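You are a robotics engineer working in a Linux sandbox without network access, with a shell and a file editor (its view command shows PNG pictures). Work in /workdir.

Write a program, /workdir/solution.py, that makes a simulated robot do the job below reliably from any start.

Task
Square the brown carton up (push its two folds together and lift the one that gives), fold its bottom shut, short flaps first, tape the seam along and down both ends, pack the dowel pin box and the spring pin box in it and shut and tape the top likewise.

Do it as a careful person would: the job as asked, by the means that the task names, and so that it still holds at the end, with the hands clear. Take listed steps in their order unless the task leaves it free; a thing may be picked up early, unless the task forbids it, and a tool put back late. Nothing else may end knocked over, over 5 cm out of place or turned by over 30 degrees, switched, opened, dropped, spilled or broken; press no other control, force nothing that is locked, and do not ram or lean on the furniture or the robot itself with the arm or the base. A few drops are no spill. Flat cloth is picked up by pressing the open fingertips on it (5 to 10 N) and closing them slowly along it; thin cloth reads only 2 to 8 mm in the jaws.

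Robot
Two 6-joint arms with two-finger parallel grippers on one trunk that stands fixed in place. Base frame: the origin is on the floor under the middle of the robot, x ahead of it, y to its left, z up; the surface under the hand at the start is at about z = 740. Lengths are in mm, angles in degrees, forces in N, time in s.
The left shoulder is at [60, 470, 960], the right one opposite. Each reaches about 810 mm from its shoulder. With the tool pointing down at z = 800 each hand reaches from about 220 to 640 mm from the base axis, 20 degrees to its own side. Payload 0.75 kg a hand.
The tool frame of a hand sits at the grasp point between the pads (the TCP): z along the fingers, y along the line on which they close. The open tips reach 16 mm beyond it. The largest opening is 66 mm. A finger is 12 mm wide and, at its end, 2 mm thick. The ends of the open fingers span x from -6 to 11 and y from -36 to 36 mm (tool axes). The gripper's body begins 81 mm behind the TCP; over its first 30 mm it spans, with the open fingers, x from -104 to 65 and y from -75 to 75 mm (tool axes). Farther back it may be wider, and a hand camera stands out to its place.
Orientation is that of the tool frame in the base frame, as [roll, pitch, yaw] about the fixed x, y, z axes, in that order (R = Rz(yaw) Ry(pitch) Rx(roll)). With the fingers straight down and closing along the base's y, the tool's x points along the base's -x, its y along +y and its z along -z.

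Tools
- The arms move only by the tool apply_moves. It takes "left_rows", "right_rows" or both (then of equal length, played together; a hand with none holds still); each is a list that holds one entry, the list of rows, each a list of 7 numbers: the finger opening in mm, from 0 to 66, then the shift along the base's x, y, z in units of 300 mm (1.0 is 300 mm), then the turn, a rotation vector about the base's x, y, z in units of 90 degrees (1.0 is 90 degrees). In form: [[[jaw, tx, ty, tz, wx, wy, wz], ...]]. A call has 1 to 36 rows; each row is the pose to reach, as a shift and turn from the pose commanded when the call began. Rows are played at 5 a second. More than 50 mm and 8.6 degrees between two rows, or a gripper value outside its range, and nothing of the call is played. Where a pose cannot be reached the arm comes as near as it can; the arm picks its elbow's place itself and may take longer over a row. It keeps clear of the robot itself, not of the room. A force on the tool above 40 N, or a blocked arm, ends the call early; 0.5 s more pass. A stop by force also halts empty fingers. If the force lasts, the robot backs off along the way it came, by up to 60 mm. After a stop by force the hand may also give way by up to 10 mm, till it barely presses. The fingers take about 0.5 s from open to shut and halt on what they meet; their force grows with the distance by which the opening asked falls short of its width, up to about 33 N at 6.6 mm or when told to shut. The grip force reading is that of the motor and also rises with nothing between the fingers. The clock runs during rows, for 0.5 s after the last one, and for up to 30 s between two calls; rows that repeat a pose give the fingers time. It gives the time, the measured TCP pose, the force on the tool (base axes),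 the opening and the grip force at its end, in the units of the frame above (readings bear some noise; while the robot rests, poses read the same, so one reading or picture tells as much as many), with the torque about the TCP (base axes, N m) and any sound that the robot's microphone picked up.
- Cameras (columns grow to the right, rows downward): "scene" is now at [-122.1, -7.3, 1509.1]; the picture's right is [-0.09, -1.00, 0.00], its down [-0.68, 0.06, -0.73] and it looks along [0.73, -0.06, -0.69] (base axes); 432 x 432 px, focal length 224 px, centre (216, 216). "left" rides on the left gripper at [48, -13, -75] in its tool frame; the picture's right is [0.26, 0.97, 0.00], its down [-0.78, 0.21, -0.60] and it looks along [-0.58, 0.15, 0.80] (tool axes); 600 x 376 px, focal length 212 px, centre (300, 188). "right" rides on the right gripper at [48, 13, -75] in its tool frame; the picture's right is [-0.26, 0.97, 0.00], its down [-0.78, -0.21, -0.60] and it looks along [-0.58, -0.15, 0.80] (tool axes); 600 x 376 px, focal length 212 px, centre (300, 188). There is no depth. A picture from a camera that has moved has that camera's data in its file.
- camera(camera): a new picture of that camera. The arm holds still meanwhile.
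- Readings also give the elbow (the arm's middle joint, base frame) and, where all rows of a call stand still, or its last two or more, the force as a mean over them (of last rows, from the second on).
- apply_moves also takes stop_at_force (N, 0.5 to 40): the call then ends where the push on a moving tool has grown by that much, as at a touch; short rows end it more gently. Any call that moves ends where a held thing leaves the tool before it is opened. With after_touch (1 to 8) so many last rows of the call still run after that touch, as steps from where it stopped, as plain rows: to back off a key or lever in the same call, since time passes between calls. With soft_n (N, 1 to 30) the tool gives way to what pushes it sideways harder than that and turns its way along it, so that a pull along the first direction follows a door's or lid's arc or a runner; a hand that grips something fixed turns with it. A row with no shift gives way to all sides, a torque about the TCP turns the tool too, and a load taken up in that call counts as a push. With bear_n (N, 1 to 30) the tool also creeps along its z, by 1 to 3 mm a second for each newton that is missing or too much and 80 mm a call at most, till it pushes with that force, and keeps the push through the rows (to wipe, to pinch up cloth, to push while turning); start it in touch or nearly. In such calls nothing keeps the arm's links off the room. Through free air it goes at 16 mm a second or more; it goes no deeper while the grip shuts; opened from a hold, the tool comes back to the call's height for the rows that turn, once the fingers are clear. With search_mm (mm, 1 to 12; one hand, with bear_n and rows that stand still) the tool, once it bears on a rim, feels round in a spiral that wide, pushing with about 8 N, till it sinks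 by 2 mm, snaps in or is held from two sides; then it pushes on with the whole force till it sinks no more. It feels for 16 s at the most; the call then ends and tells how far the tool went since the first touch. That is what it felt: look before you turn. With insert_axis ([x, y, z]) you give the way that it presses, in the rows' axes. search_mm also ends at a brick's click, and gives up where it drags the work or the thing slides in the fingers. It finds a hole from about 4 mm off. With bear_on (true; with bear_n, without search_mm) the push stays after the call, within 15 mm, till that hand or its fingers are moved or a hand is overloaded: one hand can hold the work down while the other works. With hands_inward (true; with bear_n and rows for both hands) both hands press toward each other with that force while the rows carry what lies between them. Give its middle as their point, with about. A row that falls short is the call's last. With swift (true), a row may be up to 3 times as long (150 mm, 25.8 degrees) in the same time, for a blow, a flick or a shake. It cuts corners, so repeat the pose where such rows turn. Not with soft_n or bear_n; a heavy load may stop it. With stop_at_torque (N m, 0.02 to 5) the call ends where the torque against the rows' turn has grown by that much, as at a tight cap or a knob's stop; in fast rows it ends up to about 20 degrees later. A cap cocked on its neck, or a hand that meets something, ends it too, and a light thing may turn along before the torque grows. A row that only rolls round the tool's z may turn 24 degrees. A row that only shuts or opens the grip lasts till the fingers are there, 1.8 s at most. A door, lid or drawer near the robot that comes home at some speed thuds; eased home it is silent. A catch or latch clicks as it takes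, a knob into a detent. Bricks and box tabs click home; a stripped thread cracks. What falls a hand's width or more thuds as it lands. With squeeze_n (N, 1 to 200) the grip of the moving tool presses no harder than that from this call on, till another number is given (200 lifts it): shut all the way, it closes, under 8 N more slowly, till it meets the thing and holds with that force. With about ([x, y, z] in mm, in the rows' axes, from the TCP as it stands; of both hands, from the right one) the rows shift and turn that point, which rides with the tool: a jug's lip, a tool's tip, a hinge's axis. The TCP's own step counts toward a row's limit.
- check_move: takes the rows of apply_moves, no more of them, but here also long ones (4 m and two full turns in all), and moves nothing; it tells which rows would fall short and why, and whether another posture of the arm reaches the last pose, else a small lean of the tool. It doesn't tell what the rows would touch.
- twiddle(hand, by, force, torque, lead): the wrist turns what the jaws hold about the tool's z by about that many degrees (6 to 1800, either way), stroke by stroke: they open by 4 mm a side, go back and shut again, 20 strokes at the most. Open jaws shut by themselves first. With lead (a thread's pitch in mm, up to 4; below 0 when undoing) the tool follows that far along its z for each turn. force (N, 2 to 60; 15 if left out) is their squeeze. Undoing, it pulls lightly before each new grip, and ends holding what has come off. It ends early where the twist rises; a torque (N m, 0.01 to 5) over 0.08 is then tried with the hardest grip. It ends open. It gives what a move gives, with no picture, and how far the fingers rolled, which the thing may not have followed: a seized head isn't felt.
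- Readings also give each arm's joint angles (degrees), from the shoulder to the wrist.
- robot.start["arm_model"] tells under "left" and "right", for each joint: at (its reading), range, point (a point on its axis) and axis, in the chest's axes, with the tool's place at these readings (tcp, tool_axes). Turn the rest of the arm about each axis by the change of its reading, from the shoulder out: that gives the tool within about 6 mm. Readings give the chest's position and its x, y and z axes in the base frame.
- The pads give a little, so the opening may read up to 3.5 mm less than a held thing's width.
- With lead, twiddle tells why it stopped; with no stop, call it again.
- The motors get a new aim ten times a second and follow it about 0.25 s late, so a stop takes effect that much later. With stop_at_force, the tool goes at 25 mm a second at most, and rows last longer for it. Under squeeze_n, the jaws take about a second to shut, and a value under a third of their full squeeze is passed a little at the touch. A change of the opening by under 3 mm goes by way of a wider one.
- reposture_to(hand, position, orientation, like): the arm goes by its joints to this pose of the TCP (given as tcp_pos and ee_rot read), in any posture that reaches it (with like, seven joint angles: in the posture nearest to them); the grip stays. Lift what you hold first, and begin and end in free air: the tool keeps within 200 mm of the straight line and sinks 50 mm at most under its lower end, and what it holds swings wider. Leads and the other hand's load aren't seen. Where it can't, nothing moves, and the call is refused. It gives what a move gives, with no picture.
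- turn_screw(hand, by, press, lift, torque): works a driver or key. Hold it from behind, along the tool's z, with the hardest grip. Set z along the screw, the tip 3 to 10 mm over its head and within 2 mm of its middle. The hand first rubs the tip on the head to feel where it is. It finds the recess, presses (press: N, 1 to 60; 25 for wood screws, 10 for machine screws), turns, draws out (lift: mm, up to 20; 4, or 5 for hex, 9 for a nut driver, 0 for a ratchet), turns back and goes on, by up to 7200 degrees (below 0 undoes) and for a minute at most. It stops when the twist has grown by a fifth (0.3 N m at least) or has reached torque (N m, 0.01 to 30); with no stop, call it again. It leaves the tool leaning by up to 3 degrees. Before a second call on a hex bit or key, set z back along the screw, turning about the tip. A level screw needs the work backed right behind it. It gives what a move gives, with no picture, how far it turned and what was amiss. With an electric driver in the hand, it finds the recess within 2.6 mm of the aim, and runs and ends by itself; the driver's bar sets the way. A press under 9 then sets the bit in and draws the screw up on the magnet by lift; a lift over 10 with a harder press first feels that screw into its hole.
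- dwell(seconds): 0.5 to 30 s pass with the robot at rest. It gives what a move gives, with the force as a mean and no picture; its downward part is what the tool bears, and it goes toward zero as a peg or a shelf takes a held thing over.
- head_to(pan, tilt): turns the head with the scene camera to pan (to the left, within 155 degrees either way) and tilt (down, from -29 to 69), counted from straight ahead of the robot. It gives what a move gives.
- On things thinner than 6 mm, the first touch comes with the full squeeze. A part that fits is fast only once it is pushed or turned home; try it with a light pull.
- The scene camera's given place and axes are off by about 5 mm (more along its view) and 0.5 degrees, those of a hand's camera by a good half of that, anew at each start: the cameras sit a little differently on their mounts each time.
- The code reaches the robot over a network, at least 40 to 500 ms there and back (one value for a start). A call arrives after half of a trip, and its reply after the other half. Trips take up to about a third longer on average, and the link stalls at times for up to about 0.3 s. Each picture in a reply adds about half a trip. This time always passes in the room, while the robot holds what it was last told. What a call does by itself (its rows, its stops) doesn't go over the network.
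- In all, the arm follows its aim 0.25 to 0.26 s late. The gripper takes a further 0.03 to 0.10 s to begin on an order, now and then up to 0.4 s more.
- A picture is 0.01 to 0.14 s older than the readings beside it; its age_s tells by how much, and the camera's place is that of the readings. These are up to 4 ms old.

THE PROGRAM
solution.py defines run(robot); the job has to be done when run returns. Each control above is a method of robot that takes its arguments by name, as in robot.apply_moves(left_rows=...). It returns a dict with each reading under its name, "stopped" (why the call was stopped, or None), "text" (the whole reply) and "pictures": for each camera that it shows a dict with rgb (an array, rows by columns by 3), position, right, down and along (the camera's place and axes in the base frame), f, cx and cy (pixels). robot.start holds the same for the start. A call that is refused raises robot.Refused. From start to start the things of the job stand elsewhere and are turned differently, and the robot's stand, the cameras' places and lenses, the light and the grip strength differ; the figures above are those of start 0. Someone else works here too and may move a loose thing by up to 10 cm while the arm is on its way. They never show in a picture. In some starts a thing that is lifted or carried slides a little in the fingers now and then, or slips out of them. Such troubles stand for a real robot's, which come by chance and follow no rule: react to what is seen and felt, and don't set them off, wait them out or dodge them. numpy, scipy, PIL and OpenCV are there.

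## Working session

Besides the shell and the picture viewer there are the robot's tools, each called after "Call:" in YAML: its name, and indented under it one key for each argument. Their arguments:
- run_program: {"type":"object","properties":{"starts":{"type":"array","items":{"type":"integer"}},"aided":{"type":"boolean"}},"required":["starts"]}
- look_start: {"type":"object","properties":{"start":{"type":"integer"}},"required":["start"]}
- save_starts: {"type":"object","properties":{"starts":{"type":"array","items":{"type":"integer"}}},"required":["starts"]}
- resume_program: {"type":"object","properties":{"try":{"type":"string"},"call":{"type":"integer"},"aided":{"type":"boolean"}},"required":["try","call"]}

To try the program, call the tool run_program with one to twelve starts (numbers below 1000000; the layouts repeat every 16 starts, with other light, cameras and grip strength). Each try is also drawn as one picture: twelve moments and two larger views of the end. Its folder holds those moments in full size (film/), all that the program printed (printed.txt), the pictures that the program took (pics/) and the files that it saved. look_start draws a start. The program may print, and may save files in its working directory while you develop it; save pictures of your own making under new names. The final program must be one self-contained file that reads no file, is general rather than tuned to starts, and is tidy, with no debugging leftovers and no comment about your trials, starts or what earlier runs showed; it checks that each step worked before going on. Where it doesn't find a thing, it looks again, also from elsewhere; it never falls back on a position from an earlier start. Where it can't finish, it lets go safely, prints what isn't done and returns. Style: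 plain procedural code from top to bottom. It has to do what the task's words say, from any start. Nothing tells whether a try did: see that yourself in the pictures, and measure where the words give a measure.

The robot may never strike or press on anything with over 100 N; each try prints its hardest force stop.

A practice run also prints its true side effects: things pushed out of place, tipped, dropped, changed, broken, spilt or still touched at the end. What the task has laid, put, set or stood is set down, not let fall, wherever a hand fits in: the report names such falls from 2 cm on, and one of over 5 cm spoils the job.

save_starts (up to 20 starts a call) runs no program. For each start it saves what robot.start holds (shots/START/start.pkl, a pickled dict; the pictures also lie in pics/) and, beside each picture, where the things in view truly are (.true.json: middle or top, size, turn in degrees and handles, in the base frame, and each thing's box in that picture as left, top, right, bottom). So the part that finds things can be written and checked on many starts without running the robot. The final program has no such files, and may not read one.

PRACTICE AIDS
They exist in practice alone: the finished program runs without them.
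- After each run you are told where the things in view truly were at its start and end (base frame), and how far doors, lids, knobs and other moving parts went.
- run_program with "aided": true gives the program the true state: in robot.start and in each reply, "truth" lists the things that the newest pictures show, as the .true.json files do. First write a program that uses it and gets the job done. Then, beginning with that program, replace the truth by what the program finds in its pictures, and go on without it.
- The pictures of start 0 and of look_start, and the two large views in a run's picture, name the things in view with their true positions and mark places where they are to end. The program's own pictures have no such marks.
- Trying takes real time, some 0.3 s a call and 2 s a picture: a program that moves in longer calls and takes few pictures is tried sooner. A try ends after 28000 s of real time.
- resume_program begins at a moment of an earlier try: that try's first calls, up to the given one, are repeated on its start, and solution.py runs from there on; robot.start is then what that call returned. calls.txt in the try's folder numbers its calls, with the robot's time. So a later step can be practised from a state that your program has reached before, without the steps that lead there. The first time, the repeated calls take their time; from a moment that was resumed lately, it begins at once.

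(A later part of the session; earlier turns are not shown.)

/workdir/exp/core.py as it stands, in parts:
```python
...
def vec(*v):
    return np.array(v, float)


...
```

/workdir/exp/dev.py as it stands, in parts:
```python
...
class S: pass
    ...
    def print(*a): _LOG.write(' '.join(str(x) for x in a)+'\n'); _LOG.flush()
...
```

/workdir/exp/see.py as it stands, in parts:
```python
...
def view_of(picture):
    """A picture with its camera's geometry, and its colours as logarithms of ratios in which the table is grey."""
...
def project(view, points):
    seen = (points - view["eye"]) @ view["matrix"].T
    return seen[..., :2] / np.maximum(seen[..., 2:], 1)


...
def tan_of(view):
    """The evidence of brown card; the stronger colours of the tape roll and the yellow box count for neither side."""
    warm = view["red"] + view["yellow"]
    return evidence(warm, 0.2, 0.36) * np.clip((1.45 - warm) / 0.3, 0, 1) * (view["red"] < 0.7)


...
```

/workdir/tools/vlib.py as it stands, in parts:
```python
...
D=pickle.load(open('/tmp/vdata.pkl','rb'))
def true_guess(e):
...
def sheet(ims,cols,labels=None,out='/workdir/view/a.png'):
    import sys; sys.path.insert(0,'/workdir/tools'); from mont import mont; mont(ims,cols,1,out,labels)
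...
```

```bash
cd /workdir && sed -n 1,330p exp/job.py
```

```text
# ---------------------------------------------------------------- hands

PARK = vec(20, 0, 88)
TABLE = 740
HALF_LONG, HALF_WIDE, HALF_HIGH, FLAP = 101.75, 71.75, 50.5, 71
SHORT_HINGE, TOP = 46.5, 52.3
HEIGHTS = {-1: TABLE + HALF_HIGH + FLAP, 0: TABLE + 73.5, 1: TABLE + 55}
FLAT_TOP, BOX_TOP = TABLE + 10, TABLE + 34


def stance(x, y, course, up):
    """The carton's pose on the table: open top down (-1), lying with an open end toward the robot (0) or top up (1)."""
    a = heading(course)
    c = up * Z if up else np.cross(Z, a)
    return vec(x, y, HEIGHTS[up]), np.column_stack([a, np.cross(c, a), c])


def fingertips(point, along, closing):
    R = frame(along, closing)
    return point - 16 * R[:, 2], R


def tip_of(hand):
    p, R = felt(hand)
    return p + 16 * R[:, 2]


def raised(pose, height):
    return pose[0] + height * Z, pose[1]


def reachable(hand, pose, flip=False, need=8, most=60):
    """The pose, leaning about the fingertips toward the shoulder as far as the arm's reach asks."""
    across, tip = np.cross(Z, SHOULDER[hand] - pose[0]), pose[0] + 16 * pose[1][:, 2]
    options = [turn(across, lean) @ pose[1] for lean in range(0, most + 1, 2)]
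    return max(((tip - 16 * R[:, 2], R) for R in options), key=lambda o: min(slack(solve(hand, *o, flip=flip)), need))


def hover(hand, pose, flip=False, height=1010):
    return reachable(hand, raised(pose, max(height - pose[0][2], 0)), flip)


def parked(q):
    return np.r_[PARK, q[3:]]


def park(*hands):
    """Lift the hands and take them out of the way and out of the picture."""
    hands = hands or HANDS
    move(**{h: hover(h, goal_of(h), arms[h]["q"][4] < 0) for h in hands})
    sweep({h: parked(arms[h]["q"]) for h in hands})


def come_over(poses, flip=False, height=1010):
    """From where they are parked, bring the hands over these poses."""
    ends = {h: posture(h, hover(h, pose, flip, height), flip) for h, pose in poses.items()}
    for h, q in ends.items():
        repose(h, parked(q))
    sweep(ends)


def touch_down(*hands):
    """Go on lowering the hands till they meet something; the heights at which their tips then read."""
    free = list(hands)
    for _ in range(8):
        before = {h: tip_of(h)[2] for h in free}
        shift(**{h: -3.5 * Z for h in free})
        free = [h for h in free if before[h] - tip_of(h)[2] > 1.4 or lag(h)[2] > -3]
        if not free:
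            return {h: tip_of(h)[2] for h in hands}
    raise Trouble("the fingers found nothing to touch")


# ---------------------------------------------------------------- squaring up

def slide_flat(start, end):
    """Press the fingertips of both hands on the flat carton, turn it square and slide it to a place."""
    def tips(pose, height=0):
        return {h: reachable(h, fingertips(pose[0] + pose[1] @ vec(-25, 115 * SIDE[h], height), -Z, Y), need=10) for h in HANDS}

    square = vec(end[0][0], start[0][1] + 0.25 * (end[0][1] - start[0][1]), FLAT_TOP), end[1]
    path = [between(a, b, t) for a, b in ((start, square), (square, end)) for t in (0.25, 0.5, 0.75, 1)]
    jaws(0, 0, wait=0)
    come_over(tips(start))
    move(**tips(start, 25))
    settle(*HANDS)
    move(**tips(start), step=6)
    press(-8 * Z, -8 * Z)
    move(**{h: [tips(pose)[h] for pose in path] for h in HANDS}, step=10, turn_step=3)
    st('slid') #d
    press(0 * Z, 0 * Z, rows=2)
    move(**tips(end, 40), step=10)
    park()


def square_up(flat, force=20, poke_at=2):
    """Push the two folds together, lift the right one, and fold the tube past square so that it stays square."""
    u, v = flat[1][:, 0], flat[1][:, 1]
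    fold = vec(*flat[0][:2], 0) + 170 * v
    level = {h: TABLE for h in HANDS}

    def poke(hand, across, height, lean):
        along = -Z * cos(lean) - SIDE[hand] * v * sin(lean)
        return fingertips(fold + across * v + (level[hand] + height) * Z, along, np.cross(u, along))

    def left(opened, gap=0):
        t = np.clip((opened - 35) / 40, 0, 1)
        return poke("left", gap + 1 + 3 * t, 14 * t, 37 + 15 * t)

    def right(opened, gap=0):
        lean = np.interp(opened, [25, 55], [37, 27])
        return poke("right", -201 - gap - 140 * cos(opened), np.interp(opened, [75, 105], [140, 145]) * sin(opened), lean)

    def thrust(opened):
        diagonal = unit(v * (200 + 140 * cos(opened)) - Z * 140 * sin(opened))
        return np.interp(opened, [15, 40, 100], [force, 10, 7]) * diagonal - 5 * Z * (opened > 105)

    def open_to(*angles):
        for opened in angles:
            force = thrust(opened)
            move(left(opened), right(opened), step=6, turn_step=3, pushes={"left": -(force @ v) * v, "right": force})

    jaws(0, 0, wait=0)
    wide = {"left": left(0, 16), "right": right(0, 16)}
    come_over(wide)
    move(**{h: [raised(p, 30), raised(p, 5)] for h, p in wide.items()}, step=20)
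    level.update(touch_down(*HANDS))
    move(left(0, 16), right(poke_at, 16))
    settle(*HANDS)
    move(left(0), right(poke_at), step=4)
    press(-force * v, force * v)
    st(f'push {I(level.values())}') #d
    span = np.linalg.norm(tip_of("left") - tip_of("right"))
    open_to(9, 16, 25, 35)
    print('   span',round(span),round(np.linalg.norm(tip_of("left") - tip_of("right"))),wall()) #d
    if np.linalg.norm(tip_of("left") - tip_of("right")) > span - 8:
        open_to(20, 3)
        move(left(0, 16), right(3, 16), step=6, pushes={h: 0 * Z for h in HANDS})
        park()
        return
    open_to(47, 60, 75, 90, 105)
    st(f'arc wall {wall()}') #d
    press(right=thrust(106), rows=2)
    move([raised(left(105, 16), 40), raised(left(105, 65), 70)], step=12, pushes={"left": 0 * Z})
    for opened in (115, 123, 129, 133, 137, 141):
        if not move(right=right(opened), step=6, pushes={"right": thrust(opened)}, may_stop=True) or (opened > 125 and lag("right") @ v > 3):
            break
    st(f'arc {opened} wall {wall()} h {tip_of("right")[2]-level["right"]:.0f}',['right']) #d
    call("dwell", seconds=4)
    for opened in (125, 110, 95):
        move(right=right(opened), step=8, pushes={"right": thrust(opened) * (opened - 95) / 40})
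    move(right=raised(right(90, 25), 25), step=10)
    park()


# ---------------------------------------------------------------- turning the carton

def clamp(hand, pose, line, tilt, spot, squeeze):
    """Open fingertips on an end wall, closing along a line and at a spot given in the carton's axes."""
    p, R = pose
    out, closing = SIDE[hand] * R[:, 0], R @ line
    up = np.cross(out, closing)
    up *= np.sign(up[2])
    along = -out * cos(tilt) - up * sin(tilt)
    side = np.sign(np.cross(along, closing)[2])
    return fingertips(p + R @ spot + out * (103.5 - squeeze), along, side * closing)


def carry(start, end, lift, line, tilt, spot, squeeze, flip=False, jaw=66):
    """Take the carton between both hands from one pose to another."""
    parts = steps(start, end, 40, 9)
    path = [start, start, start, raised(start, lift)]
    path += [raised(between(start, end, t), lift * (1 + 0.7 * sin(180 * t))) for t in np.arange(1, parts + 1) / parts]
    path += [raised(end, min(lift, 10)), raised(end, 1)]

    def both(pose, depth):
        return {h: clamp(h, pose, line, tilt, spot, depth) for h in HANDS}

    print('   room', [round(room(h, [both(p, 0)[h] for p in path], flip)) for h in HANDS]) #d
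    jaws(jaw, jaw, wait=0)
    come_over(both(start, -25), flip)
    move(**both(start, -25))
    settle(*HANDS)
    for h in HANDS:
        arms[h]["trim"] = SIDE[h] * 0.6 * squeeze * start[1][:, 0]
    for k, pose in enumerate(path):
        move(**both(pose, squeeze), step=12 if 0 < k < len(path) - 1 else 6, turn_step=4)
        dbg_carry(k,pose,len(path)) #d
        a = pose[1][:, 0]
        lags = {h: lag(h) for h in HANDS}
        preload = np.mean([-SIDE[h] * (lags[h] + arms[h]["trim"]) @ a for h in HANDS])
        gap = (lags["left"] - lags["right"]) @ a / 2
        for h in HANDS:
            arms[h]["trim"] = arms[h]["trim"] + 0.6 * (lags[h] + SIDE[h] * (preload - squeeze - gap) * a)
            arms[h]["trim"][2] = max(arms[h]["trim"][2], -5)
    move(**both(end, 0), step=4)
    for h in HANDS:
        arms[h]["trim"] = np.zeros(3)
    move(**both(end, -25), step=5)
    park()


def slew(start, end, squeeze=4):
    carry(start, end, 6 if start[1][2, 2] < 0 else 1, Y, 62, start[1].T @ (25 * Z), squeeze)


def lay_down(start, end):
    """A quarter turn of the taped carton that brings its open top toward the robot."""
    top = unit(end[1].T @ Z + start[1].T @ Z)
    carry(start, end, 30, np.cross(X, top), 38, 10 * Z + end[1].T @ (5 * Z), 9, flip=True, jaw=24)


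def stand_up(start, end):
    """Pinch the upper flap of the lying carton's near end and raise that end, the far edge sliding on the table."""
    courses = [bearing(pose[1][:, 0]) for pose in (start, end)]
    far = end[0][2] - TABLE
    edges = [vec(*pose[0][:2], TABLE) + d * heading(course - 90) for pose, course, d in zip((start, end), courses, (far, -73.5))]

    def pinch(tipped, tilt, sign, depth=28):
        t = np.clip((tipped - 15) / 65, 0, 1)
        a = heading(courses[0] + t * (courses[1] - courses[0]))
        ahead = np.cross(a, Z)
        edge = edges[0] + t * (edges[1] - edges[0]) + (3 - 5 * t + 8 * sin(180 * t)) * Z
        hinge = edge + turn(a, tipped) @ (145 * Z - (far + HALF_HIGH) * ahead)
        R = turn(a, tilt)
        return fingertips(hinge - (FLAP - depth) * R @ ahead, R @ (ahead * cos(20) + a * sin(20)), sign * R @ Z)

    def route(sign):
        p, R = pinch(0, 25, sign)
        astride = p + vec(0, 0, -22), R
        return [(astride[0] - 60 * np.cross(start[1][:, 0], Z), R), astride,
                *[pinch(tipped, max(25, 8 + 0.94 * tipped), sign) for tipped in range(10, 91, 10)]]

    flip, way = max(((flip, route(sign)) for sign in (1, -1) for flip in (False, True)), key=lambda o: room("right", o[1], o[0]))
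    print('   room',flip,[round(room('right',route(s),f)) for s in(1,-1) for f in(0,1)],I(solve('right',*way[0],flip=flip)),I(solve('right',*way[-1],flip=flip))) #d
    jaws(right=66, wait=0)
    come_over({"right": way[0]}, flip)
    move(right=way[0], step=20)
    settle("right")
    move(right=way[1:3], step=8)
    st('hook',['right']); cs() #d
    jaws(right=0, wait=4)
    st('shut',['right']); cs() #d
    for pose in way[3:]:
        move(right=pose, step=12, turn_step=4)
        if pose is way[5] or pose is way[-2]: st('',['right']); cs() #d
    st('end',['right']); cs() #d
    jaws(right=40)
    shift(right=-50 * way[-1][1][:, 2], step=12)
    park("right")


# ---------------------------------------------------------------- flaps

def short_flap_pose(hand, pose, radius, fold, lean, opening=66):
    """The inner one of the open fingers on a short flap that is folded inward by so many degrees."""
    a = pose[1][:, 0]
    out = SIDE[hand] * a
    tip = pose[0] + out * (HALF_LONG - radius * sin(fold)) + Z * (SHORT_HINGE + radius * cos(fold)) + 8 * np.cross(a, Z)
    p, R = fingertips(tip, -Z * cos(lean) - out * sin(lean), a)
    return p + SIDE[hand] * R[:, 1] * opening / 2, R


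def long_flap_pose(hand, pose, radius, fold, lean, aslant=0.7):
    """Shut fingertips on a long flap that is folded inward by so many degrees."""
    a = pose[1][:, 0]
    out = SIDE[hand] * np.cross(Z, a)
    along = -Z - out * np.tan(np.radians(lean)) - aslant * SIDE[hand] * a
    tip = pose[0] + out * (HALF_WIDE - radius * sin(fold)) + Z * (HALF_HIGH + radius * cos(fold))
    return reachable(hand, fingertips(tip, along, np.cross(along, -out)), need=14, most=30)


def flap_routes(place, pose, way, right_way=None):
    return {h: [place(h, pose, *w) for w in ways] for h, ways in zip(HANDS, (way, right_way or way))}


def begin_at(routes, jaw, height):
    """Bring both hands down to the first poses of their routes."""
    first = {h: route[0] for h, route in routes.items()}
    jaws(jaw, jaw, wait=0)
    come_over(first, height=height)
    move(**first, step=15)
    settle(*HANDS)


def fold_short_flaps(pose, gap=11):
    """Push each short flap in while the other hand backs the carton; pinch both so that they spring back to about level."""
    def go(hands, *way, **options):
        move(**{h: [short_flap_pose(h, pose, *w) for w in way] for h in hands}, **options)

    inward = (50, -22, 34), (45, -6, 32), (42, 15, 30), (40, 45, 25), (38, 70, 20), (37, 90, 15), (38, 112, 12)
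    astride = 46, 128, 8
    begin_at(flap_routes(short_flap_pose, pose, [(40, -70, 42)], [(62, -45, 34)]), 66, pose[0][2] + 160)
    go(["left"], (10, -30, 42), step=6)
    go(["right"], *inward, step=5)
    st('short'); cs() #d
    go(["right"], (40, 70, 15), (50, 20, 25), (40, -50, 38), (28, -115, 42), step=12)
    go(["right"], (13, -155, 42), step=6)
    go(["left"], (26, -65, 42), (56, -45, 34), step=10)
    go(["left"], *inward, astride, step=5)
    st('short'); cs() #d
    go(["right"], (28, -115, 42), (45, -40, 35), (60, 20, 20), step=12)
    go(["right"], (45, 50, 15), (38, 90, 12), (38, 112, 10), astride, step=5)
    st('astride'); cs() #d
    for opening in (50, 36, 24, 16, gap):
        jaws(opening, opening, wait=1, loose=True)
    call("dwell", seconds=3)
    st('pinch'); cs() #d
    jaws(24, 24, wait=2, loose=True)
    jaws(66, 66, wait=2, loose=True)
    go(HANDS, (38, 112, 10), (30, 90, 10), (90, 10, 20), step=12)
    park()


def fold_long_flaps(pose, spread):
    """Fold the near flap in while the right hand backs the carton, then the far one while the left holds it down."""
    def go(hand, *way, force=0, step=5):
        fold = way[-1][1]
        push = force * (SIDE[hand] * np.cross(pose[1][:, 0], Z) * cos(fold) - Z * sin(fold))
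        move(**{hand: [long_flap_pose(hand, pose, *w) for w in way]}, step=step, pushes={hand: push})
        st(str(fold)); cs() #d

    near = [(88, -85, 40), (66, -82, 40), (60, -62, 38), (54, -42, 33), (48, -24, 28)] if spread else [(54, -32, 28)]
    lean = 38 if spread else 22
    beside = pose[0] - 135 * spread * pose[1][:, 0], pose[1]
    begin_at({"left": [long_flap_pose("left", pose, *near[0])], "right": [long_flap_pose("right", beside, 36, -70, lean)]},
             0, pose[0][2] + 160)
    go("right", (36, -70, lean), step=15)
    go("right", (10, -30, lean))
```

```bash
cd /workdir && sed -n 331,648p exp/job.py
```

```text
    far = [(26, -62, lean), (56, -42, 25), (50, -24, 25)] if spread else [(22, -50, lean), (48, -20, lean)]
    for hand, way in (("left", near), ("right", far)):
        go(hand, *way, (46, -6, 22), step=6)
        go(hand, (43, 15, 20), (42, 35, 20), force=5)
        go(hand, (41, 52, 20), (40, 70, 20), force=9)
        go(hand, (40, 92, 20), force=16 if hand == "left" else 12)
    call("dwell", seconds=2)
    move(**flap_routes(long_flap_pose, pose, [(44, 55, 20), (110, 10, 15)]), step=12, pushes={h: 0 * Z for h in HANDS})
    park()


def spread_flaps(pose):
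    """Bend the top flaps outward, the near one far, so that a hand fits into the carton."""
    routes = flap_routes(short_flap_pose, pose, [(58, 32, 8), (52, 5, 8), (52, -20, 5), (52, -45, 5)])
    begin_at(routes, 66, 1000)
    move(**routes, step=6)
    call("dwell", seconds=2)
    move(**flap_routes(short_flap_pose, pose, [(52, -20, 5), (55, 5, 8), (110, 5, 12)]), step=10)
    park()
    cs() #d
    outward = [(np.interp(fold, [-30, 5, 25], [50, 56, 62]), fold, 5, np.interp(fold, [-60, 5], [0.35, 0.7]))
               for fold in (25, 5, -10, -20, -32, -45, -58, -70, -85, -100, -112)]
    inward = [*outward[8:0:-2], (90, 5, 5, 0.7)]
    routes, returns = (flap_routes(long_flap_pose, pose, way, [(r, max(fold, -45), 5) for r, fold, *_ in way])
                       for way in (outward, inward))
    begin_at(routes, 0, 1000)
    move(**routes, step=6)
    call("dwell", seconds=3)
    move(**returns, step=8)
    park()


# ---------------------------------------------------------------- tape

GUN_LOAD = 0.5, vec(55, -5, 55)
GUN_HOLD = vec(130, 19, 135), frame(vec(sin(46), 0, -cos(46)), -Y).T


def gun_pose(carton, along, height, pitch, aside=0, hold=GUN_HOLD):
    """The left hand's pose that has the roller at a place of the seam's frame, the handle leading and raised by pitch.

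    A low handle also points a little to the left, so that a push on the roller keeps the gun against its stop in the hand."""
    t = carton[1][:, 0]
    left = np.cross(Z, t)
    gun = np.column_stack([-cos(pitch) * t - sin(pitch) * Z, cos(pitch) * Z - sin(pitch) * t, left])
    R = rz(np.interp(pitch, [10, 50], [6, 0])) @ gun @ hold[1].T
    return carton[0] + along * t + aside * left + (TOP + height) * Z - R @ hold[0], R


def bar_pose(carton, aside, height, along=22, lean=58):
    """The right hand's shut fingers laid across the seam."""
    t = carton[1][:, 0]
    left = np.cross(Z, t)
    d = left * sin(lean) - Z * cos(lean)
    pose = fingertips(carton[0] + along * t + aside * left + (TOP + height) * Z, d, np.cross(t, d))
    return reachable("right", pose, need=14, most=16)


def taping_place(up):
    """Where both hands reach the whole seam best."""
    return stance(315, 8, 43, up) if up < 0 else stance(325, 10, 48, up)


def handle_pose(gun, tilt=0):
    return gun[0] + gun[1] @ vec(50, 0, -7), gun[1] @ frame(vec(sin(tilt), 0, -cos(tilt)), -Y)


def within_roll(gun, route):
    """The gun's pose, turned about the grip as little as the wrist's range asks for a route."""
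    for yaw in range(0, 25, 2):
        turned = gun[0] + gun[1] @ (50 * X - 50 * heading(yaw)), gun[1] @ rz(yaw)
        if room("left", route(turned)) > 2:
            break
    return turned


def take_gun(gun):
    grip = handle_pose(within_roll(gun, lambda g: [raised(handle_pose(g, 20), z) for z in (0, 130)]), 20)
    jaws(60, wait=0)
    come_over({"left": grip})
    move([raised(grip, 80), raised(grip, 45)])
    settle("left")
    pic('left','gun') #d
    move(grip, step=10)
    jaws(0, wait=5)
    st('gun',['left']) #d
    arms["left"]["load"] = GUN_LOAD
    move(raised(grip, 130), step=10, hold=5, squeeze_n=18)
    print('   lifted',reading('left','opening'),reading('left','grip_force'),hang_true()) #d
    move(reachable("left", raised(grip, 330), need=30), step=15, hold=3, squeeze_n=200)
    print('   lifted',reading('left','opening'),reading('left','grip_force'),hang_true()) #d
    repose("left", arms["left"]["q"])


def put_gun(gun):
    def route(g):
        return [reachable("left", raised(handle_pose(g, 25), 280), need=2), raised(handle_pose(g, 25), 90), raised(handle_pose(g, 20), 4)]

    gun = within_roll((gun[0] + vec(-6, 10, 0), gun[1]), route)
    high, near, down = route(gun)
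    swing(high)
    move(near, step=15)
    settle("left")
    move(down, step=6)
    arms["left"]["load"] = 0, np.zeros(3)
    jaws(0, wait=1)
    jaws(50)
    move(raised(handle_pose(gun, 10), 120))
    park("left")


def hold_flaps(carton):
    """Press one long flap down with the left hand, and lay the right hand's fingers across both in its stead."""
    def flap(radius, fold):
        return long_flap_pose("left", carton, radius, fold, 35)

    jaws(0, 0, wait=0)
    come_over({"left": flap(70, 10), "right": bar_pose(carton, -30, 100)}, height=carton[0][2] + 130)
    move(flap(46, 20), step=10)
    settle(*HANDS)
    move([flap(42, 45), flap(41, 65)], step=5, pushes={"left": -6 * Z})
    move(flap(40, 92), step=5, pushes={"left": -15 * Z})
    st('fork',['left']); cs() #d
    move(right=bar_pose(carton, 14, 55), step=15)
    settle("right")
    move(right=bar_pose(carton, 16, 0), step=6, pushes={"right": -5 * Z})
    press(-5 * Z, -16 * Z)
    move([flap(44, 55), flap(90, 10)], step=12, pushes={"left": 0 * Z})
    st('bar',['right']); cs() #d
    park("left")


def tape_seam(carton):
    """Lay one strip up the near end, along the seam and down the far end, and cut it."""
    t = carton[1][:, 0]
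    axes = np.array([t, np.cross(Z, t), Z])
    trim, holds, now = np.zeros(3), [GUN_HOLD, GUN_HOLD], [60]

    def hold(pitch):
        return between(*holds, np.interp(pitch, [10, 78], [0, 1]))

    def roll(*way, step=6, turn_step=2):
        now[0] = way[-1][2]
        move([gun_pose(carton, s + trim[0], z + trim[2], pitch, trim[1] + sum(aside), hold(pitch)) for s, z, pitch, *aside in way],
             step=step, turn_step=turn_step)
        gs(carton,str(way[-1])+'b'+I(behind()),hold(now[0])) #d

    def behind():
        """How far the roller stays behind its goal, along the seam, aside and upward."""
        (p, R), (p_felt, R_felt) = goal_of("left"), felt("left")
        return axes @ (p - p_felt + (R - R_felt) @ hold(now[0])[0])

    def lean_on(axis, wanted, *place, tries=3):
        """Move the goal till the roller bears on the carton with the wanted give."""
        for _ in range(tries):
            roll(place, step=5)
            error = wanted - behind()[axis]
            if abs(error) < 3:
                return
            trim[axis] += np.clip(error, -10, 10)

    roll((0, 110, 60, 200), (40, 80, 30, 100), (90, 45, 10, 25), step=25, turn_step=5)
    pic('scene','wait'); call('dwell',seconds=.5); holds[0]=see_hold() #d
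    roll((20, 85, 45, 60), (-115, 60, 78, 25), step=25, turn_step=5)
    pic('scene','wait'); call('dwell',seconds=.5); holds[1]=see_hold() #d
    roll((-148, 35, 78), (-148, 0, 84), (-140, -56, 94, -4), step=15, turn_step=4)
    roll((-112, -54, 94, -4))
    lean_on(0, 21, -86, -46, 94, -4)
    for height in range(-2, 48, 8):
        roll((-86, height, 94, -4), step=4)
        if behind()[0] < 10:
            break
    else:
        raise Trouble("the roller did not come over the carton's edge")
    roll((-82, 8, 86, -2), (-76, -8, 78))
    lean_on(2, -19, -70, -8, 78)
    trim[0] = 0
    roll((-35, -8, 78), step=5)
    press(right=0 * Z, rows=2)
    move(right=[bar_pose(carton, *w) for w in ((15, 22, 30), (-50, 35, 30), (-50, 30, -75), (-38, 10, -76))], step=20)
    move(right=bar_pose(carton, -38, -4, -76), step=6)
    press(right=-16 * Z)
    st('hold',['right']); cs() #d
    for along, pitch in ((-15, 68), (5, 54), (25, 38), (45, 22), (62, 8)):
        lean_on(2, np.interp(pitch, [10, 50], [-15, -19]), along, -8, pitch, tries=1)
    for along in range(76, 180, 8):
        roll((along, -8, 4), step=4)
        if behind()[2] > -7:
            break
    else:
        raise Trouble("the roller did not come to the carton's end")
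    trim[0] = along - 124
    roll((124, -12, 3))
    lean_on(0, -15, 102, -12, 3, tries=2)
    roll((102, -42, 3), step=4)
    roll((110, -42, 20), (114, -44, 40), (114, -44, 78), step=5, turn_step=3)
    roll((140, -40, 75), (160, 20, 65), (100, 110, 60, 200), step=20, turn_step=5)
    press(right=0 * Z, rows=2)
    move(right=[bar_pose(carton, -38, 15, -76), bar_pose(carton, -70, 70, -76)], step=15)
    park("right")


# ---------------------------------------------------------------- packing

HAND_SHAPE = np.array([[x, y, -72] for x in (-20, 20) for y in range(-78, 79, 26)]
                      + [[x, y, z] for x, z in ((65, -70), (65, -95), (-70, -95), (-120, -95), (-120, -140)) for y in (-28, 28)]
                      + [[x, y, z] for x in (-38, 38) for y in (-38, 38) for z in (-125, -165, -205)], float)
FINGER_SHAPE = np.array([[x, y, z] for x, y, z in product((-8, 8), (-38, 38), (16, -5))], float)
BOX_OUTLINE = np.array([[x, y, -15] for x in (-55, -27, 0, 27, 55) for y in (-22.5, 0, 22.5)], float)


def clearance(pose, shape, blocks):
    """The least distance of a shape's points from blocks, each given by its pose and two corners."""
    points = pose[0] + shape @ pose[1].T
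    least = 99
    for (p, R), low, high in blocks:
        local = (points - p) @ R
        beyond = np.maximum(np.array(low) - local, local - high)
        least = min(least, (np.linalg.norm(np.maximum(beyond, 0), axis=1) + np.minimum(beyond.max(1), 0)).min())
    return least


def gun_blocks(gun):
    return [(gun, (-55, -15, -30), (80, 15, 15)), (gun, (75, -30, -30), (190, 88, 30)), (gun, (190, -45, -30), (252, 30, 30))]


def box_block(box):
    return box, (-55, -22.5, -34), (55, 22.5, 0)


def open_carton_blocks(carton):
    return [(carton, (-104, -74, -60), (104, 74, 60)), (carton, (-100, -94, 85), (100, 135, 122)),
            (carton, (-124, -70, 85), (124, 70, 118)), (carton, (-112, -84, 60), (112, 110, 85))]


def rake_pose(hand, top):
    """Fingertips on a box's top, leaning as far as the reach asks."""
    tangent = np.cross(Z, top - SHOULDER[hand])
    return raised(reachable(hand, fingertips(top + 25 * Z, -Z, tangent), need=6), -25)


def box_grip(hand, top, back, lean=0):
    """Fingers astride a box, the hand's bulky side toward back."""
    return reachable(hand, fingertips(top + 4 * back - 15 * Z, turn(back, lean) @ -Z, np.cross(Z, back)), need=5, most=12)


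def plan_fetch(box, blocks):
    """Which hand takes a box, with which side, and from where it can; the worth of that plan comes first."""
    best = (-np.inf,)
    spots = [box[0]] + [vec(x, y, BOX_TOP) for x in range(455, 560, 15) for y in range(-270, 271, 20)]
    rakes = {h: rake_pose(h, box[0]) for h in HANDS}
    for hand, spot in product(HANDS, spots):
        way = np.linalg.norm(spot - box[0])
        far = [np.linalg.norm((p - SHOULDER[hand])[:2]) for p in (box[0], spot)]
        if far[0] > 715 or far[1] > (565 if way else 580) or way > 180 or -way < best[0]:
            continue
        for back in (box[1][:, 0], -box[1][:, 0]):
            grip = box_grip(hand, spot, back)
            if slack(solve(hand, *grip)) < 4:
                continue
            free = [clearance(grip, HAND_SHAPE, blocks), clearance(grip, FINGER_SHAPE, blocks) + 8]
            if way:
                for t in np.linspace(0.2, 1, 5):
                    free += [clearance((box[0] + t * (spot - box[0]), box[1]), BOX_OUTLINE, blocks) + 8,
                             clearance((rakes[hand][0] + t * (spot - box[0]), rakes[hand][1]), HAND_SHAPE, blocks) + 8]
                free = np.array(free) - 12
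            worth = 3 * min(*free, 20) + 12 * min(*free, 8) - 96 - way - 60 * (way > 0)
            if worth > best[0]:
                best = worth, hand, spot, back, min(free)
    return best


def rake(hand, start, end):
    """Press the fingertips on a box's top and draw it from one place to another."""
    first = rake_pose(hand, start)
    last = first[0] + 1.1 * (end - start), first[1]
    jaws(**{hand: 18}, wait=0)
    come_over({hand: first})
    move(**{hand: [raised(first, 40), raised(first, 5)]}, step=20)
    move(**{hand: raised(first, -2)}, step=6)
    press(**{hand: -9 * Z})
    move(**{hand: raised(last, -2)}, step=10)
    st('raked',[hand]) #d
    press(**{hand: 0 * Z}, rows=2)
    shift(**{hand: 40 * Z + lag(hand) * [-1, -1, 0]}, step=10)
    park(hand)


def pack(hand, box, back, carton, slot):
    grip = box_grip(hand, box[0], back)
    jaws(**{hand: 66}, wait=0)
    come_over({hand: grip}, height=1000)
    move(**{hand: [reachable(hand, raised(grip, 120)), raised(grip, 70), raised(grip, 35)]})
    settle(hand)
    pic(hand,'pre') #d
    move(**{hand: grip}, step=8)
    jaws(**{hand: 0}, wait=4)
    st('shut',[hand]); tr('dowel pin box','spring pin box') #d
    arms[hand]["load"] = 0.2, 16 * Z
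    move(**{hand: [raised(grip, 60), hover(hand, grip, height=1000)]}, step=15)
    a = carton[1][:, 0]
    near = np.cross(Z, a)

    def over(offset, height):
        return raised(box_grip(hand, vec(*carton[0][:2], BOX_TOP + 12) + slot * offset * a, near, -6 * slot), height)

    swing(**{hand: hover(hand, over(30, 0), height=1000)})
    move(**{hand: reachable(hand, over(30, 125), need=5)}, step=15)
    settle(hand)
    st('enter',[hand]); tr('dowel pin box','spring pin box'); cs(); pic(hand,'enter') #d
    for w in ((30, 70), (33, 35), (33, 12), (26, 5), (26, -2)):
        move(**{hand: over(*w)}, step=8)
        st(str(w),[hand]) #d
    arms[hand]["load"] = 0, np.zeros(3)
    jaws(**{hand: 51}, wait=3)
    move(**{hand: reachable(hand, over(26, 125), need=5)}, step=12)
    park(hand)
    tr('dowel pin box','spring pin box'); cs() #d
```

```bash
cd /workdir && cat exp/dev.py exp/steps.py exp/m1.py; cat tools/vlib.py tools/vdata.py tools/v2.py tools/v3.py
```

```text
import pickle, os, copy
np.set_printoptions(precision=1, suppress=True, linewidth=200)
class S: pass
_LOG=open('log.txt','w') if __name__!='offline' else None
if _LOG:
    def print(*a): _LOG.write(' '.join(str(x) for x in a)+'\n'); _LOG.flush()
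V={}
def I(v): return '('+','.join(str(int(round(x))) for x in v)+')'
def upd(r):
    if 'truth' in r:
        new={t['name'].replace('brown carton ',''):t for t in r['truth']}; anyc=any('carton' in t['name'] for t in new.values())
        S.truth={**{k:t for k,t in S.truth.items() if not(anyc and 'carton' in t['name'])},**new}
def mark(): S.hist[S.call]=copy.deepcopy((arms,V))
_call=call; _play=play
def call(name,**a):
    r=_call(name,**a); S.call+=1; upd(r); mark()
    S.reads[S.call]=dict({k:v for k,v in r.items() if k not in('pictures','truth','text')},truth=S.truth)
    odd=[f'{k}: {v}' for k,v in r.items() if not k.startswith(('left_','right_','left joints','right joints','chest','head','time','truth','pictures','text','stop','taken'))]
    if odd: print('   '+' '.join(o[:110] for o in odd if 'stops so far' not in o).replace('heard: ','~'))
    if r.get('stopped'): print(f'   [{S.call}] STOP',r['stopped'][:90])
    return r
def play(*a,**k):
    ok=_play(*a,**k); mark(); return ok
def pic(c,tag=None):
    P=call('camera',camera=c)['pictures'][c]
    if tag: cv2.imwrite(f'{len(S.rec):02d}_{tag}_{c}.png',P['rgb'][:,:,::-1])
    S.rec.append(dict(tag=tag,cam=c,pic=P,truth=S.truth,last={k:v for k,v in state['reading'].items() if k not in('pictures','truth','text')}))
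    return P
def st(tag='',hands=HANDS):
    s=f"[{S.call}] {tag}:"
    for h in hands:
        p,R=pose_of(h); o=float(reading(h,'opening'))
        s+=f" {h[0].upper()} {I(p)} d{I(p-goal_of(h)[0])} F{I(reading(h,'force'))}"+(f" o{o}" if abs(o-arms[h]['jaw'])>1 else '')
    print(s)
def cart():
    T=S.truth; th=[T[n]['now'] if n!='back wall' else 180-T[n]['now'] for n in('left wall','right wall','back wall') if n in T]
    th=np.mean(th) if th else 90; d=vec(-cos(th),sin(th),0); n=vec(sin(th),cos(th),0)
    L0,R0=vec(100,0,0),vec(-100,0,0)
    W={'front':vec(0,-1.75,0),'right':R0+70*d-1.75*n,'left':L0+70*d+1.75*n,'back':140*d+vec(0,1.75,0)}
    P={'right':R0,'back':R0+140*d,'left':L0+140*d}; M=[];O=[]
    for w,c in W.items():
        k='brown carton' if w=='front' else w+' wall'
        if k in T:
            M.append(c);O.append(T[k]['centre'])
            if w in P: M.append(P[w]);O.append(T[k]['pivot'])
        for e,s in(('top',1),('bottom',-1)):
            k=f'{w} {e} flap'
            if k in T: M.append(c+Z*s*(50.5 if w in('front','back') else 46.5));O.append(T[k]['pivot'])
    if len(M)<3 or np.linalg.matrix_rank(np.array(M)-np.mean(M,0),tol=1)<2:
        t=T['brown carton']; a=heading(t['yaw']+180); p=vec(*t['centre']); print('     (front wall only)',t)
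        up=0 if p[2]<760 else 1 if p[2]<830 else -1
        c=up*Z if up else np.cross(a,Z); R=np.column_stack([a,np.cross(c,a),c]); return p+71.75*R[:,1]*(1 if up==0 else V.get('fs',1)),R,th
    M=np.array(M);O=np.array(O,float)
    R=Rotation.align_vectors(O-O.mean(0),M-M.mean(0))[0].as_matrix()
    return O.mean(0)+R@(70*d-M.mean(0)),R,th
def cs(tag=''):
    try: p,R,th=cart()
    except Exception: print('     no carton'); return
    fl=' '.join(''.join(w[0] for w in n.split()[:2])+f"={t['now']:.0f}" for n,t in sorted(S.truth.items()) if 'flap' in n and abs(t['now'])>1.5)
    print(f'     {tag} C{I(p)} a{I(100*R[:,0])} c{I(100*R[:,2])} th{th:.0f} {fl}')
def tr(*names):
    print('      ',' '.join(f"{n[-7:]}:"+I(t.get('centre',t.get('top')))+''.join(f" {k}{t[k]:.0f}" for k in('yaw','tilt') if k in t) for n,t in S.truth.items() if n in names))
def run(robot):
    S.hist={}; S.reads={}; S.call=0; S.rec=[]; S.truth={}
    state['robot']=robot; state['reading']=robot.start; upd(robot.start)
    if RESUME:
        S.call=RESUME[1]; f=f'/workdir/{RESUME[0]}/state.pkl'
        if os.path.exists(f): S.hist=pickle.load(open(f,'rb'))
    saved=S.hist.get(S.call)
    if 'left_tcp_pos' not in robot.start: call('dwell',seconds=0.5)
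    if saved and len(saved)==2:
        for h in HANDS: arms[h].update(saved[0][h])
        V.update(saved[1])
    else:
        for h in HANDS:
            adopt(h); arms[h]['jaw']=float(np.clip(reading(h,'opening'),0,66))
    try: main()
    except Exception:
        import traceback; print('EXC',' | '.join(f'{f.name}:{f.line[:60]}' for f in traceback.extract_tb(__import__('sys').exc_info()[2])[-3:]),traceback.format_exc().splitlines()[-1])
    finally:
        mark(); pickle.dump(S.rec,open('rec.pkl','wb')); pickle.dump(S.hist,open('state.pkl','wb')); pickle.dump(S.reads,open('reads.pkl','wb'))
def cam_axes(h):
    s=SIDE[h]; C=np.array([[0.26*s,0.97,0],[-0.78,0.21*s,-0.60],[-0.58,0.15*s,0.80]]).T
    U,_,W=np.linalg.svd(C); return vec(48,-13*s,-75),U@W
def viewpose(h,eye,target,down,up=25):
    c,C=cam_axes(h); W=frame(target-eye,down)@rx(-up); R=W@C.T
    return eye-R@c,R

def best_view(h,eye,tg,up=22):
    d=unit(tg-eye); e=unit(np.cross(d,[0.3,0.2,1]))
    return max((viewpose(h,eye,tg,turn(d,k)@e,up) for k in range(0,360,15)),key=lambda P:min(room(h,[P]),25)+0.3*min(P[0][2]-820,40))
def gun_true():
    g=S.truth.get('red tape gun')
    if not g or 'handles' not in g: return None
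    C=np.array(g['centre'],float); H=np.array(g['handles'][0],float); gy=-pose_of('left')[1][:,1]
    gx=unit(C-H-20*gy); G0=np.column_stack([gx,unit(gy-gx*(gx@gy)),unit(np.cross(gx,gy))])
    f=lambda w:(lambda G:np.r_[G@vec(93,20,0)-(C-H),(np.degrees(np.arccos(G[2,2]))-g['tilt'])*2,5*(G[:,1]-gy)])(matrix(w)@G0)
    G=matrix(least_squares(f,np.zeros(3)).x)@G0
    return H+G@vec(236,-26,0),G
def true_pose():
    p,R,th=cart(); R=R if R[0,0]+R[1,0]>0 else R@rz(180)
    return p,R
def true_stance():
    p,R=true_pose(); return stance(p[0],p[1],bearing(R[:,0]),int(round(R[2,2])))
def true_flat():
    t=S.truth['inside']; R=rz(t['yaw']+90); return vec(*t['top'][:2],750)+R@vec(45,-70,0),R
def wall(): return cart()[2]
def gs(carton,tag,hold):
    r=gun_true(); p,R=felt('left'); t=carton[1][:,0]; A=np.array([t,np.cross(Z,t),Z]); c=cart()[0]+TOP*Z
    ro,G=r
    print(f"[{S.call}] {tag} felt{I(A@(p+R@hold[0]-carton[0]-TOP*Z))} true{I(A@(ro-c))} al{np.degrees(np.arctan2(-G[2,0],-G[:,0]@t)):.0f} gz{I(np.degrees([G[:,2]@t,G[2,2]]))}")
def true_gun():
    g=S.truth['red tape gun']; R=rz(g['yaw']-2); return vec(*g['handles'][0]),R
def true_box(n):
    t=S.truth[n+' pin box']; return vec(*t['centre'][:2],BOX_TOP),rz(t['yaw'])
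def look(tag=None):
    pic('scene',tag); call('dwell',seconds=.5); cs('@'+(tag or ''))

def dbg_carry(k,pose,n):
    p,R,th=cart(); R=R if R[:,0]@pose[1][:,0]>0 else R@rz(180); a=pose[1][:,0]
    F=(reading('left','force')-reading('right','force'))@a/2
    S.line=(S.line if k else '   ')+f" [{k} F{F:.0f} g{(tip_of('left')-tip_of('right'))@a:.0f} th{th:.0f} w{I(np.degrees(rotvec(R@pose[1].T)))}]"*(k%3==0 or k==n-1)
    if k==n-1 or (tip_of('left')-tip_of('right'))@a<190: print(S.line,I(p-pose[0]))

def hang_true():
    ro,G=gun_true(); p,R=felt('left'); return I(R.T@(ro-p))+I(np.degrees(rotvec(R.T@G@GUN_HOLD[1].T)))
def see_hold():
    ro,G=gun_true(); p,R=felt('left'); print('   hold',hang_true()); return R.T@(ro-p),R.T@G

def see_ends():
    c=true_stance(); t=c[1][:,0]; top=c[0]+TOP*Z
    for h,k in(('left',1),('right',-1)):
        P=best_view(h,top+k*t*215+Z*(45 if k>0 else 75)+(k<0)*np.cross(t,Z)*60,top+k*t*100-Z*25)
        try:
            come_over({h:P}); move(**{h:P}); pic(h,'end'); park(h)
        except Trouble as e: print(e)
def stage(k,name):
    if V.get('stage',0)>k or k>STOP: return False
    V['stage']=k; mark(); print(f'== {k} {name} @{S.call}'); return True
STOP=99
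def to_taping(up,squeeze):
    target=taping_place(up); want=bearing(target[1][:,0]); off=0
    for k in range(2):
        slew(true_stance(),(target[0],rz(off)@target[1]),squeeze); look('slewed')
        off=want-bearing(true_stance()[1][:,0])
        if abs(off)<6 and np.linalg.norm(true_stance()[0]-target[0])<20: break
def main():
    if RESUME: look('resume')
    if stage(0,'slide'):
        call('head_to',pan=5,tilt=52); park(); look('start'); V['home']=V['gun']=gun=true_gun()
        if gun[0][1]<150:
            take_gun(gun); V['gun']=gun=vec(455,159,769),np.eye(3); put_gun(V['gun']); look('gun'); tr('red tape gun')
        y=min(gun[0][1]-180,50)-170
        x=min([345]+[(b[0]+BOX_OUTLINE@b[1].T)[:,0].min()-130 for b in map(true_box,('dowel','spring')) if abs(b[0][1]-y)<220]); spot=vec(max(x,300),y,FLAT_TOP),np.eye(3)
        for _ in range(3):
            f=true_flat(); print(I(f[0]),round(bearing(f[1][:,0])))
            if np.abs(f[0]-spot[0]).max()<15 and angle(f[1])<8: break
            slide_flat(f,spot); look('flat')
    y=-45
    if stage(1,'square'): 
        for a in((20,2),(25,1.5),(25,2.6),(20,2)):
            square_up(true_flat(),*a); look('tube')
            if wall()>45: break
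    if stage(2,'down'): stand_up(true_stance(),stance(340,y,88,-1)); look('down')
    if stage(3,'short'): fold_short_flaps(true_stance()); look('short')
    if stage(4,'long'): fold_long_flaps(true_stance(),False); look('long')
    if stage(5,'slew'): to_taping(-1,4)
    if stage(6,'tape'): hold_flaps(true_stance()); look('held'); take_gun(true_gun()); tape_seam(true_stance()); put_gun(V['gun']); look('taped'); tr('red tape gun')
    if stage(7,'slew'): slew(true_stance(),stance(345,y,88,-1)); look('back')
    if stage(8,'lie'): lay_down(true_stance(),stance(365,y,90,0)); look('lying')
    if stage(9,'up'): stand_up(true_stance(),stance(326,y+15,87,1)); look('up')
    if stage(10,'spread'): spread_flaps(true_stance()); look('spread')
    for k in range(2):
        if stage(11+k,'box'):
            for _ in range(4):
                c=true_stance(); todo=[n for n in('dowel','spring') if np.linalg.norm((true_box(n)[0]-c[0])[:2])>90]
                fixed=gun_blocks(true_gun())+open_carton_blocks(c)
                (w,h,spot,back,free),n=max(((plan_fetch(true_box(n),fixed+[box_block(true_box(o)) for o in todo if o!=n]),n) for n in todo),key=lambda o:o[0][0])
                b=true_box(n); print('! ',n,I(b[0][:2]),h[0],I(spot[:2]),round(free))
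                if np.linalg.norm(spot-b[0])<1: break
                rake(h,b[0],spot); look()
            if k==0: V['slot']=SIDE[h]
            pack(h,b,back,c,V['slot']*(1-2*k)); look('packed'); c=true_stance(); print('! in',[I((true_box(n)[0]-c[0])@c[1][:,:2])+str(S.truth[n+' pin box']['centre'][2]) for n in('dowel','spring')])
    if stage(13,'short'): fold_short_flaps(true_stance()); look('short')
    if stage(14,'long'): fold_long_flaps(true_stance(),True); look('long')
    if stage(15,'slew'): to_taping(1,7)
    if stage(16,'tape'): hold_flaps(true_stance()); look('held'); take_gun(true_gun()); tape_seam(true_stance()); put_gun(V['gun']); look('taped'); tr('red tape gun')
    if stage(17,'end'):
        if np.linalg.norm(V['gun'][0]-V['home'][0])>1:
            slew(true_stance(),stance(345,-95,88,1),7); look('away'); take_gun(true_gun()); put_gun(V['home']); look('home')
        see_ends()
import os
os.environ['OMP_NUM_THREADS']=os.environ['OPENBLAS_NUM_THREADS']='1'
exec(open('/workdir/tools/ctx.py').read()); carton_shape=lambda *a:carton_facets(*a)
exec(open('/workdir/exp/see.py').read())
import time,collections
D=pickle.load(open('/tmp/vdata.pkl','rb'))
def true_guess(e):
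    p,R,th=e['cart']; lying=abs(R[2,2])<.5; T=e['truth']
    a=R[:,0]*np.sign(R[0,0]+R[1,0]); course=bearing(a)
    c=np.cross(Z,heading(course)) if lying else Z; A=np.column_stack([heading(course),np.cross(c,heading(course)),c])
    d=A.T@R@vec(-cos(th),sin(th),0); d*=np.sign(d[1]); wall=th if lying else bearing(d)
    folds=np.full(4,np.nan); other=[]
    for n,t in T.items():
        if 'flap' in n:
            l=A.T@(vec(*t['pivot'])-p)
            if l[2]>0:
                short=n.split()[0] in('left','right'); folds[(0 if l[0]>0 else 2) if short else (1 if l[1]>0 else 3)]=t['now']
            else: other.append(t['now'])
    sealed=e['tag']=='lying' or (not lying and p[2]<830)
    return np.r_[p[:2],course,wall,folds],lying,sealed
def draw(view,facets,scale=5,img=None,colour=(0,255,255),box=None):
    im=view['rgb'][:,:,::-1].astype(np.uint8) if img is None else img
    pts=project(view,np.r_[facets[:,0],facets.sum(1)]); c=((pts.min(0)+pts.max(0))/2).astype(int); w,h=box or (48,40)
    x0,y0=max(c[0]-w,0),max(c[1]-h,0); im=cv2.resize(im[y0:y0+2*h,x0:x0+2*w],None,fx=scale,fy=scale,interpolation=cv2.INTER_CUBIC)
    yy,xx=np.mgrid[:im.shape[0],:im.shape[1]]; px=np.stack([(xx+.5)/scale-.5+x0,(yy+.5)/scale-.5+y0],-1).reshape(-1,2)
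    L=facet_seen(view,rays_of(view,px).T.astype(np.float32),np.r_[facets,PLATE]).reshape(im.shape[:2])
    E=np.zeros(L.shape,bool); E[1:]|=L[1:]!=L[:-1]; E[:,1:]|=L[:,1:]!=L[:,:-1]; E&=((xx+yy)//2%2==0)
    im[E]=colour; return im
def sheet(ims,cols,labels=None,out='/workdir/view/a.png'):
    import sys; sys.path.insert(0,'/workdir/tools'); from mont import mont; mont(ims,cols,1,out,labels)
__name__='__main__'
# collect recorded pictures with truth -> /tmp/vdata.pkl
import glob,sys
exec(open('/workdir/tools/ctx.py').read())
_p=print; print=lambda *a:None
out=[]
for d in sorted(glob.glob('/workdir/runs/0[89]*_start*')+glob.glob('/workdir/runs/1*_start*')):
    if not os.path.exists(d+'/rec.pkl') or int(os.path.basename(d)[:3])<int(sys.argv[1]): continue
    rec=pickle.load(open(d+'/rec.pkl','rb'))
    for k,r in enumerate(rec):
        S.truth=r['truth']; e=dict(run=os.path.basename(d),k=k,tag=r['tag'],cam=r['cam'],pic=r['pic'],last=r['last'],truth=r['truth'])
        try: e['cart']=cart()
        except Exception: e['cart']=None
        out.append(e)
pickle.dump(out,open('/tmp/vdata.pkl','wb'))
import collections
_p(len(out),collections.Counter((e['tag'],e['cam']) for e in out)); _p(sorted({e['run'].split('start')[1] for e in out}))
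exec(open('/workdir/tools/vlib.py').read())
import warnings; warnings.simplefilter('ignore')
from multiprocessing import Pool
NOM={'start':(2,[0]*4),'flat':(2,[0]*4),'tube':(90,[0]*4),'down':(90,[0]*4),'short':(90,[90,0,90,0]),'long':(90,[90,48,90,48]),'slewed':(90,[90,48,90,48]),'taped':(90,[90]*4),'back':(90,[90]*4),'lying':(90,[0]*4),'up':(90,[0]*4),'spread':(90,[-20,-65,-20,-20]),'packed':(90,[-20,-65,-20,-20])}
def one(i):
    e=D[i]; v=view_of(e['pic']); g,ly,se=true_guess(e); w,f=NOM[e['tag']]
    if e['tag']=='short' and se: f=[90,-65,90,-20]
    t=time.time(); p,m=fit_carton(v,ly,se,np.array(f,float))
    return i,p-g,time.time()-t,p,m
idx=[i for i,e in enumerate(D) if e['tag'] in NOM and e['cart'] is not None and e['run'][:3] in sys.argv[1].split(',')]
R=Pool(2).map(one,idx); pickle.dump(R,open('/tmp/v2.pkl','wb'))
print('time',np.mean([r[2] for r in R]))
st_=lambda i:D[i]['run'].split('start')[1]
off={s:np.median([r[1][:3] for r in R if st_(r[0])==s],0) for s in {st_(r[0]) for r in R}}
print({s:I(o) for s,o in off.items()})
for t in NOM:
    E=np.array([r[1]-np.r_[off[st_(r[0])],[0]*5] for r in R if D[r[0]]['tag']==t])
    if len(E): print(f'{t:7}',len(E),'med',I(np.nan_to_num(np.nanmedian(E,0))),'rms',np.sqrt(np.nanmean(E**2,0))[:4],'max',I(np.nan_to_num(np.nanmax(np.abs(E),0))),'misfit',np.round(100*max(r[4] for r in R if D[r[0]]['tag']==t),1))
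exec(open('/workdir/tools/vlib.py').read())
R=pickle.load(open('/tmp/v2.pkl','rb')); st_=lambda i:D[i]['run'].split('start')[1]
off={s:np.median([r[1][:3] for r in R if st_(r[0])==s],0) for s in {st_(r[0]) for r in R}}
R.sort(key=lambda r:-np.abs((r[1][:3]-off[st_(r[0])])*[1,1,2]).max())
ims=[];L=[]
for i,err,t,p,m in R[:int(sys.argv[1])]:
    e=D[i]; g,ly,se=true_guess(e); v=view_of(e['pic']); ims.append(draw(v,carton_shape(p,ly,se),4)); L.append(e['run']+e['tag']); print(L[-1],I(np.nan_to_num(g,nan=-1)),I(p),round(m,2))
sheet(ims,4,L)
```

```bash
cd /workdir && cat tools/ctx.py; ls /tmp/vdata.pkl; ls shots | head -30; cat > tools/w1.py <<'EOF'
exec(open('/workdir/tools/vlib.py').read())
idx=[i for i,e in enumerate(D) if e['tag'] in('start','lying') and e['run'][:3] in('085','086') ]
seen=set(); ims=[];L=[]
for i in idx:
    e=D[i]; s=e['run'].split('start')[1]
    if s not in('12','1','8') or (s,e['tag']) in seen: continue
    seen.add((s,e['tag'])); v=view_of(e['pic']); g,ly,se=true_guess(e)
    c=project(v,vec(g[0],g[1],760)).astype(int); sl=np.s_[c[1]-40:c[1]+40,c[0]-48:c[0]+48]
    up=lambda a:cv2.resize(a,None,fx=3,fy=3,interpolation=cv2.INTER_NEAREST)
    grey=lambda a:np.repeat(np.clip(a,0,255).astype(np.uint8)[...,None],3,2)
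    ims+=[up(e['pic']['rgb'][sl][:,:,::-1]),up(grey(128+127*tan_of(v)[sl])),up(grey(255*(v['red']+v['yellow'])[sl]))]; L+=[s+e['tag'],'tan','warm']
    print(s,e['tag'],e['pic']['rgb'][c[1]-8,c[0]],round((v['red']+v['yellow'])[c[1]-8,c[0]],2),e['pic']['rgb'][c[1]-35,c[0]+40])
sheet(ims,6,L)
EOF
python tools/w1.py
```

```text
import sys
__name__='offline'
exec(open('/workdir/exp/core.py').read()); RESUME=None
exec(open('/workdir/exp/dev.py').read()); exec(open('/workdir/exp/steps.py').read()); exec(open('/workdir/exp/job.py').read())
def load(run,call=None):
    h=pickle.load(open(f'/workdir/runs/{run}/state.pkl','rb')); k=call or max(h)
    for x in HANDS: arms[x].update(h[k][0][x])
    V.update(h[k][1]); return k
/tmp/vdata.pkl
0
1
10
100
101
102
103
104
105
106
107
108
109
11
110
111
112
113
114
115
116
117
118
119
12
13
14
15
2
3
12 start [251 206 146] 0.41 [136 133 119]
8 start [148 119  82] 0.53 [87 89 84]
12 lying [249 212 152] 0.35 [161 157 142]
8 lying [180 146 105] 0.49 [94 93 80]
```

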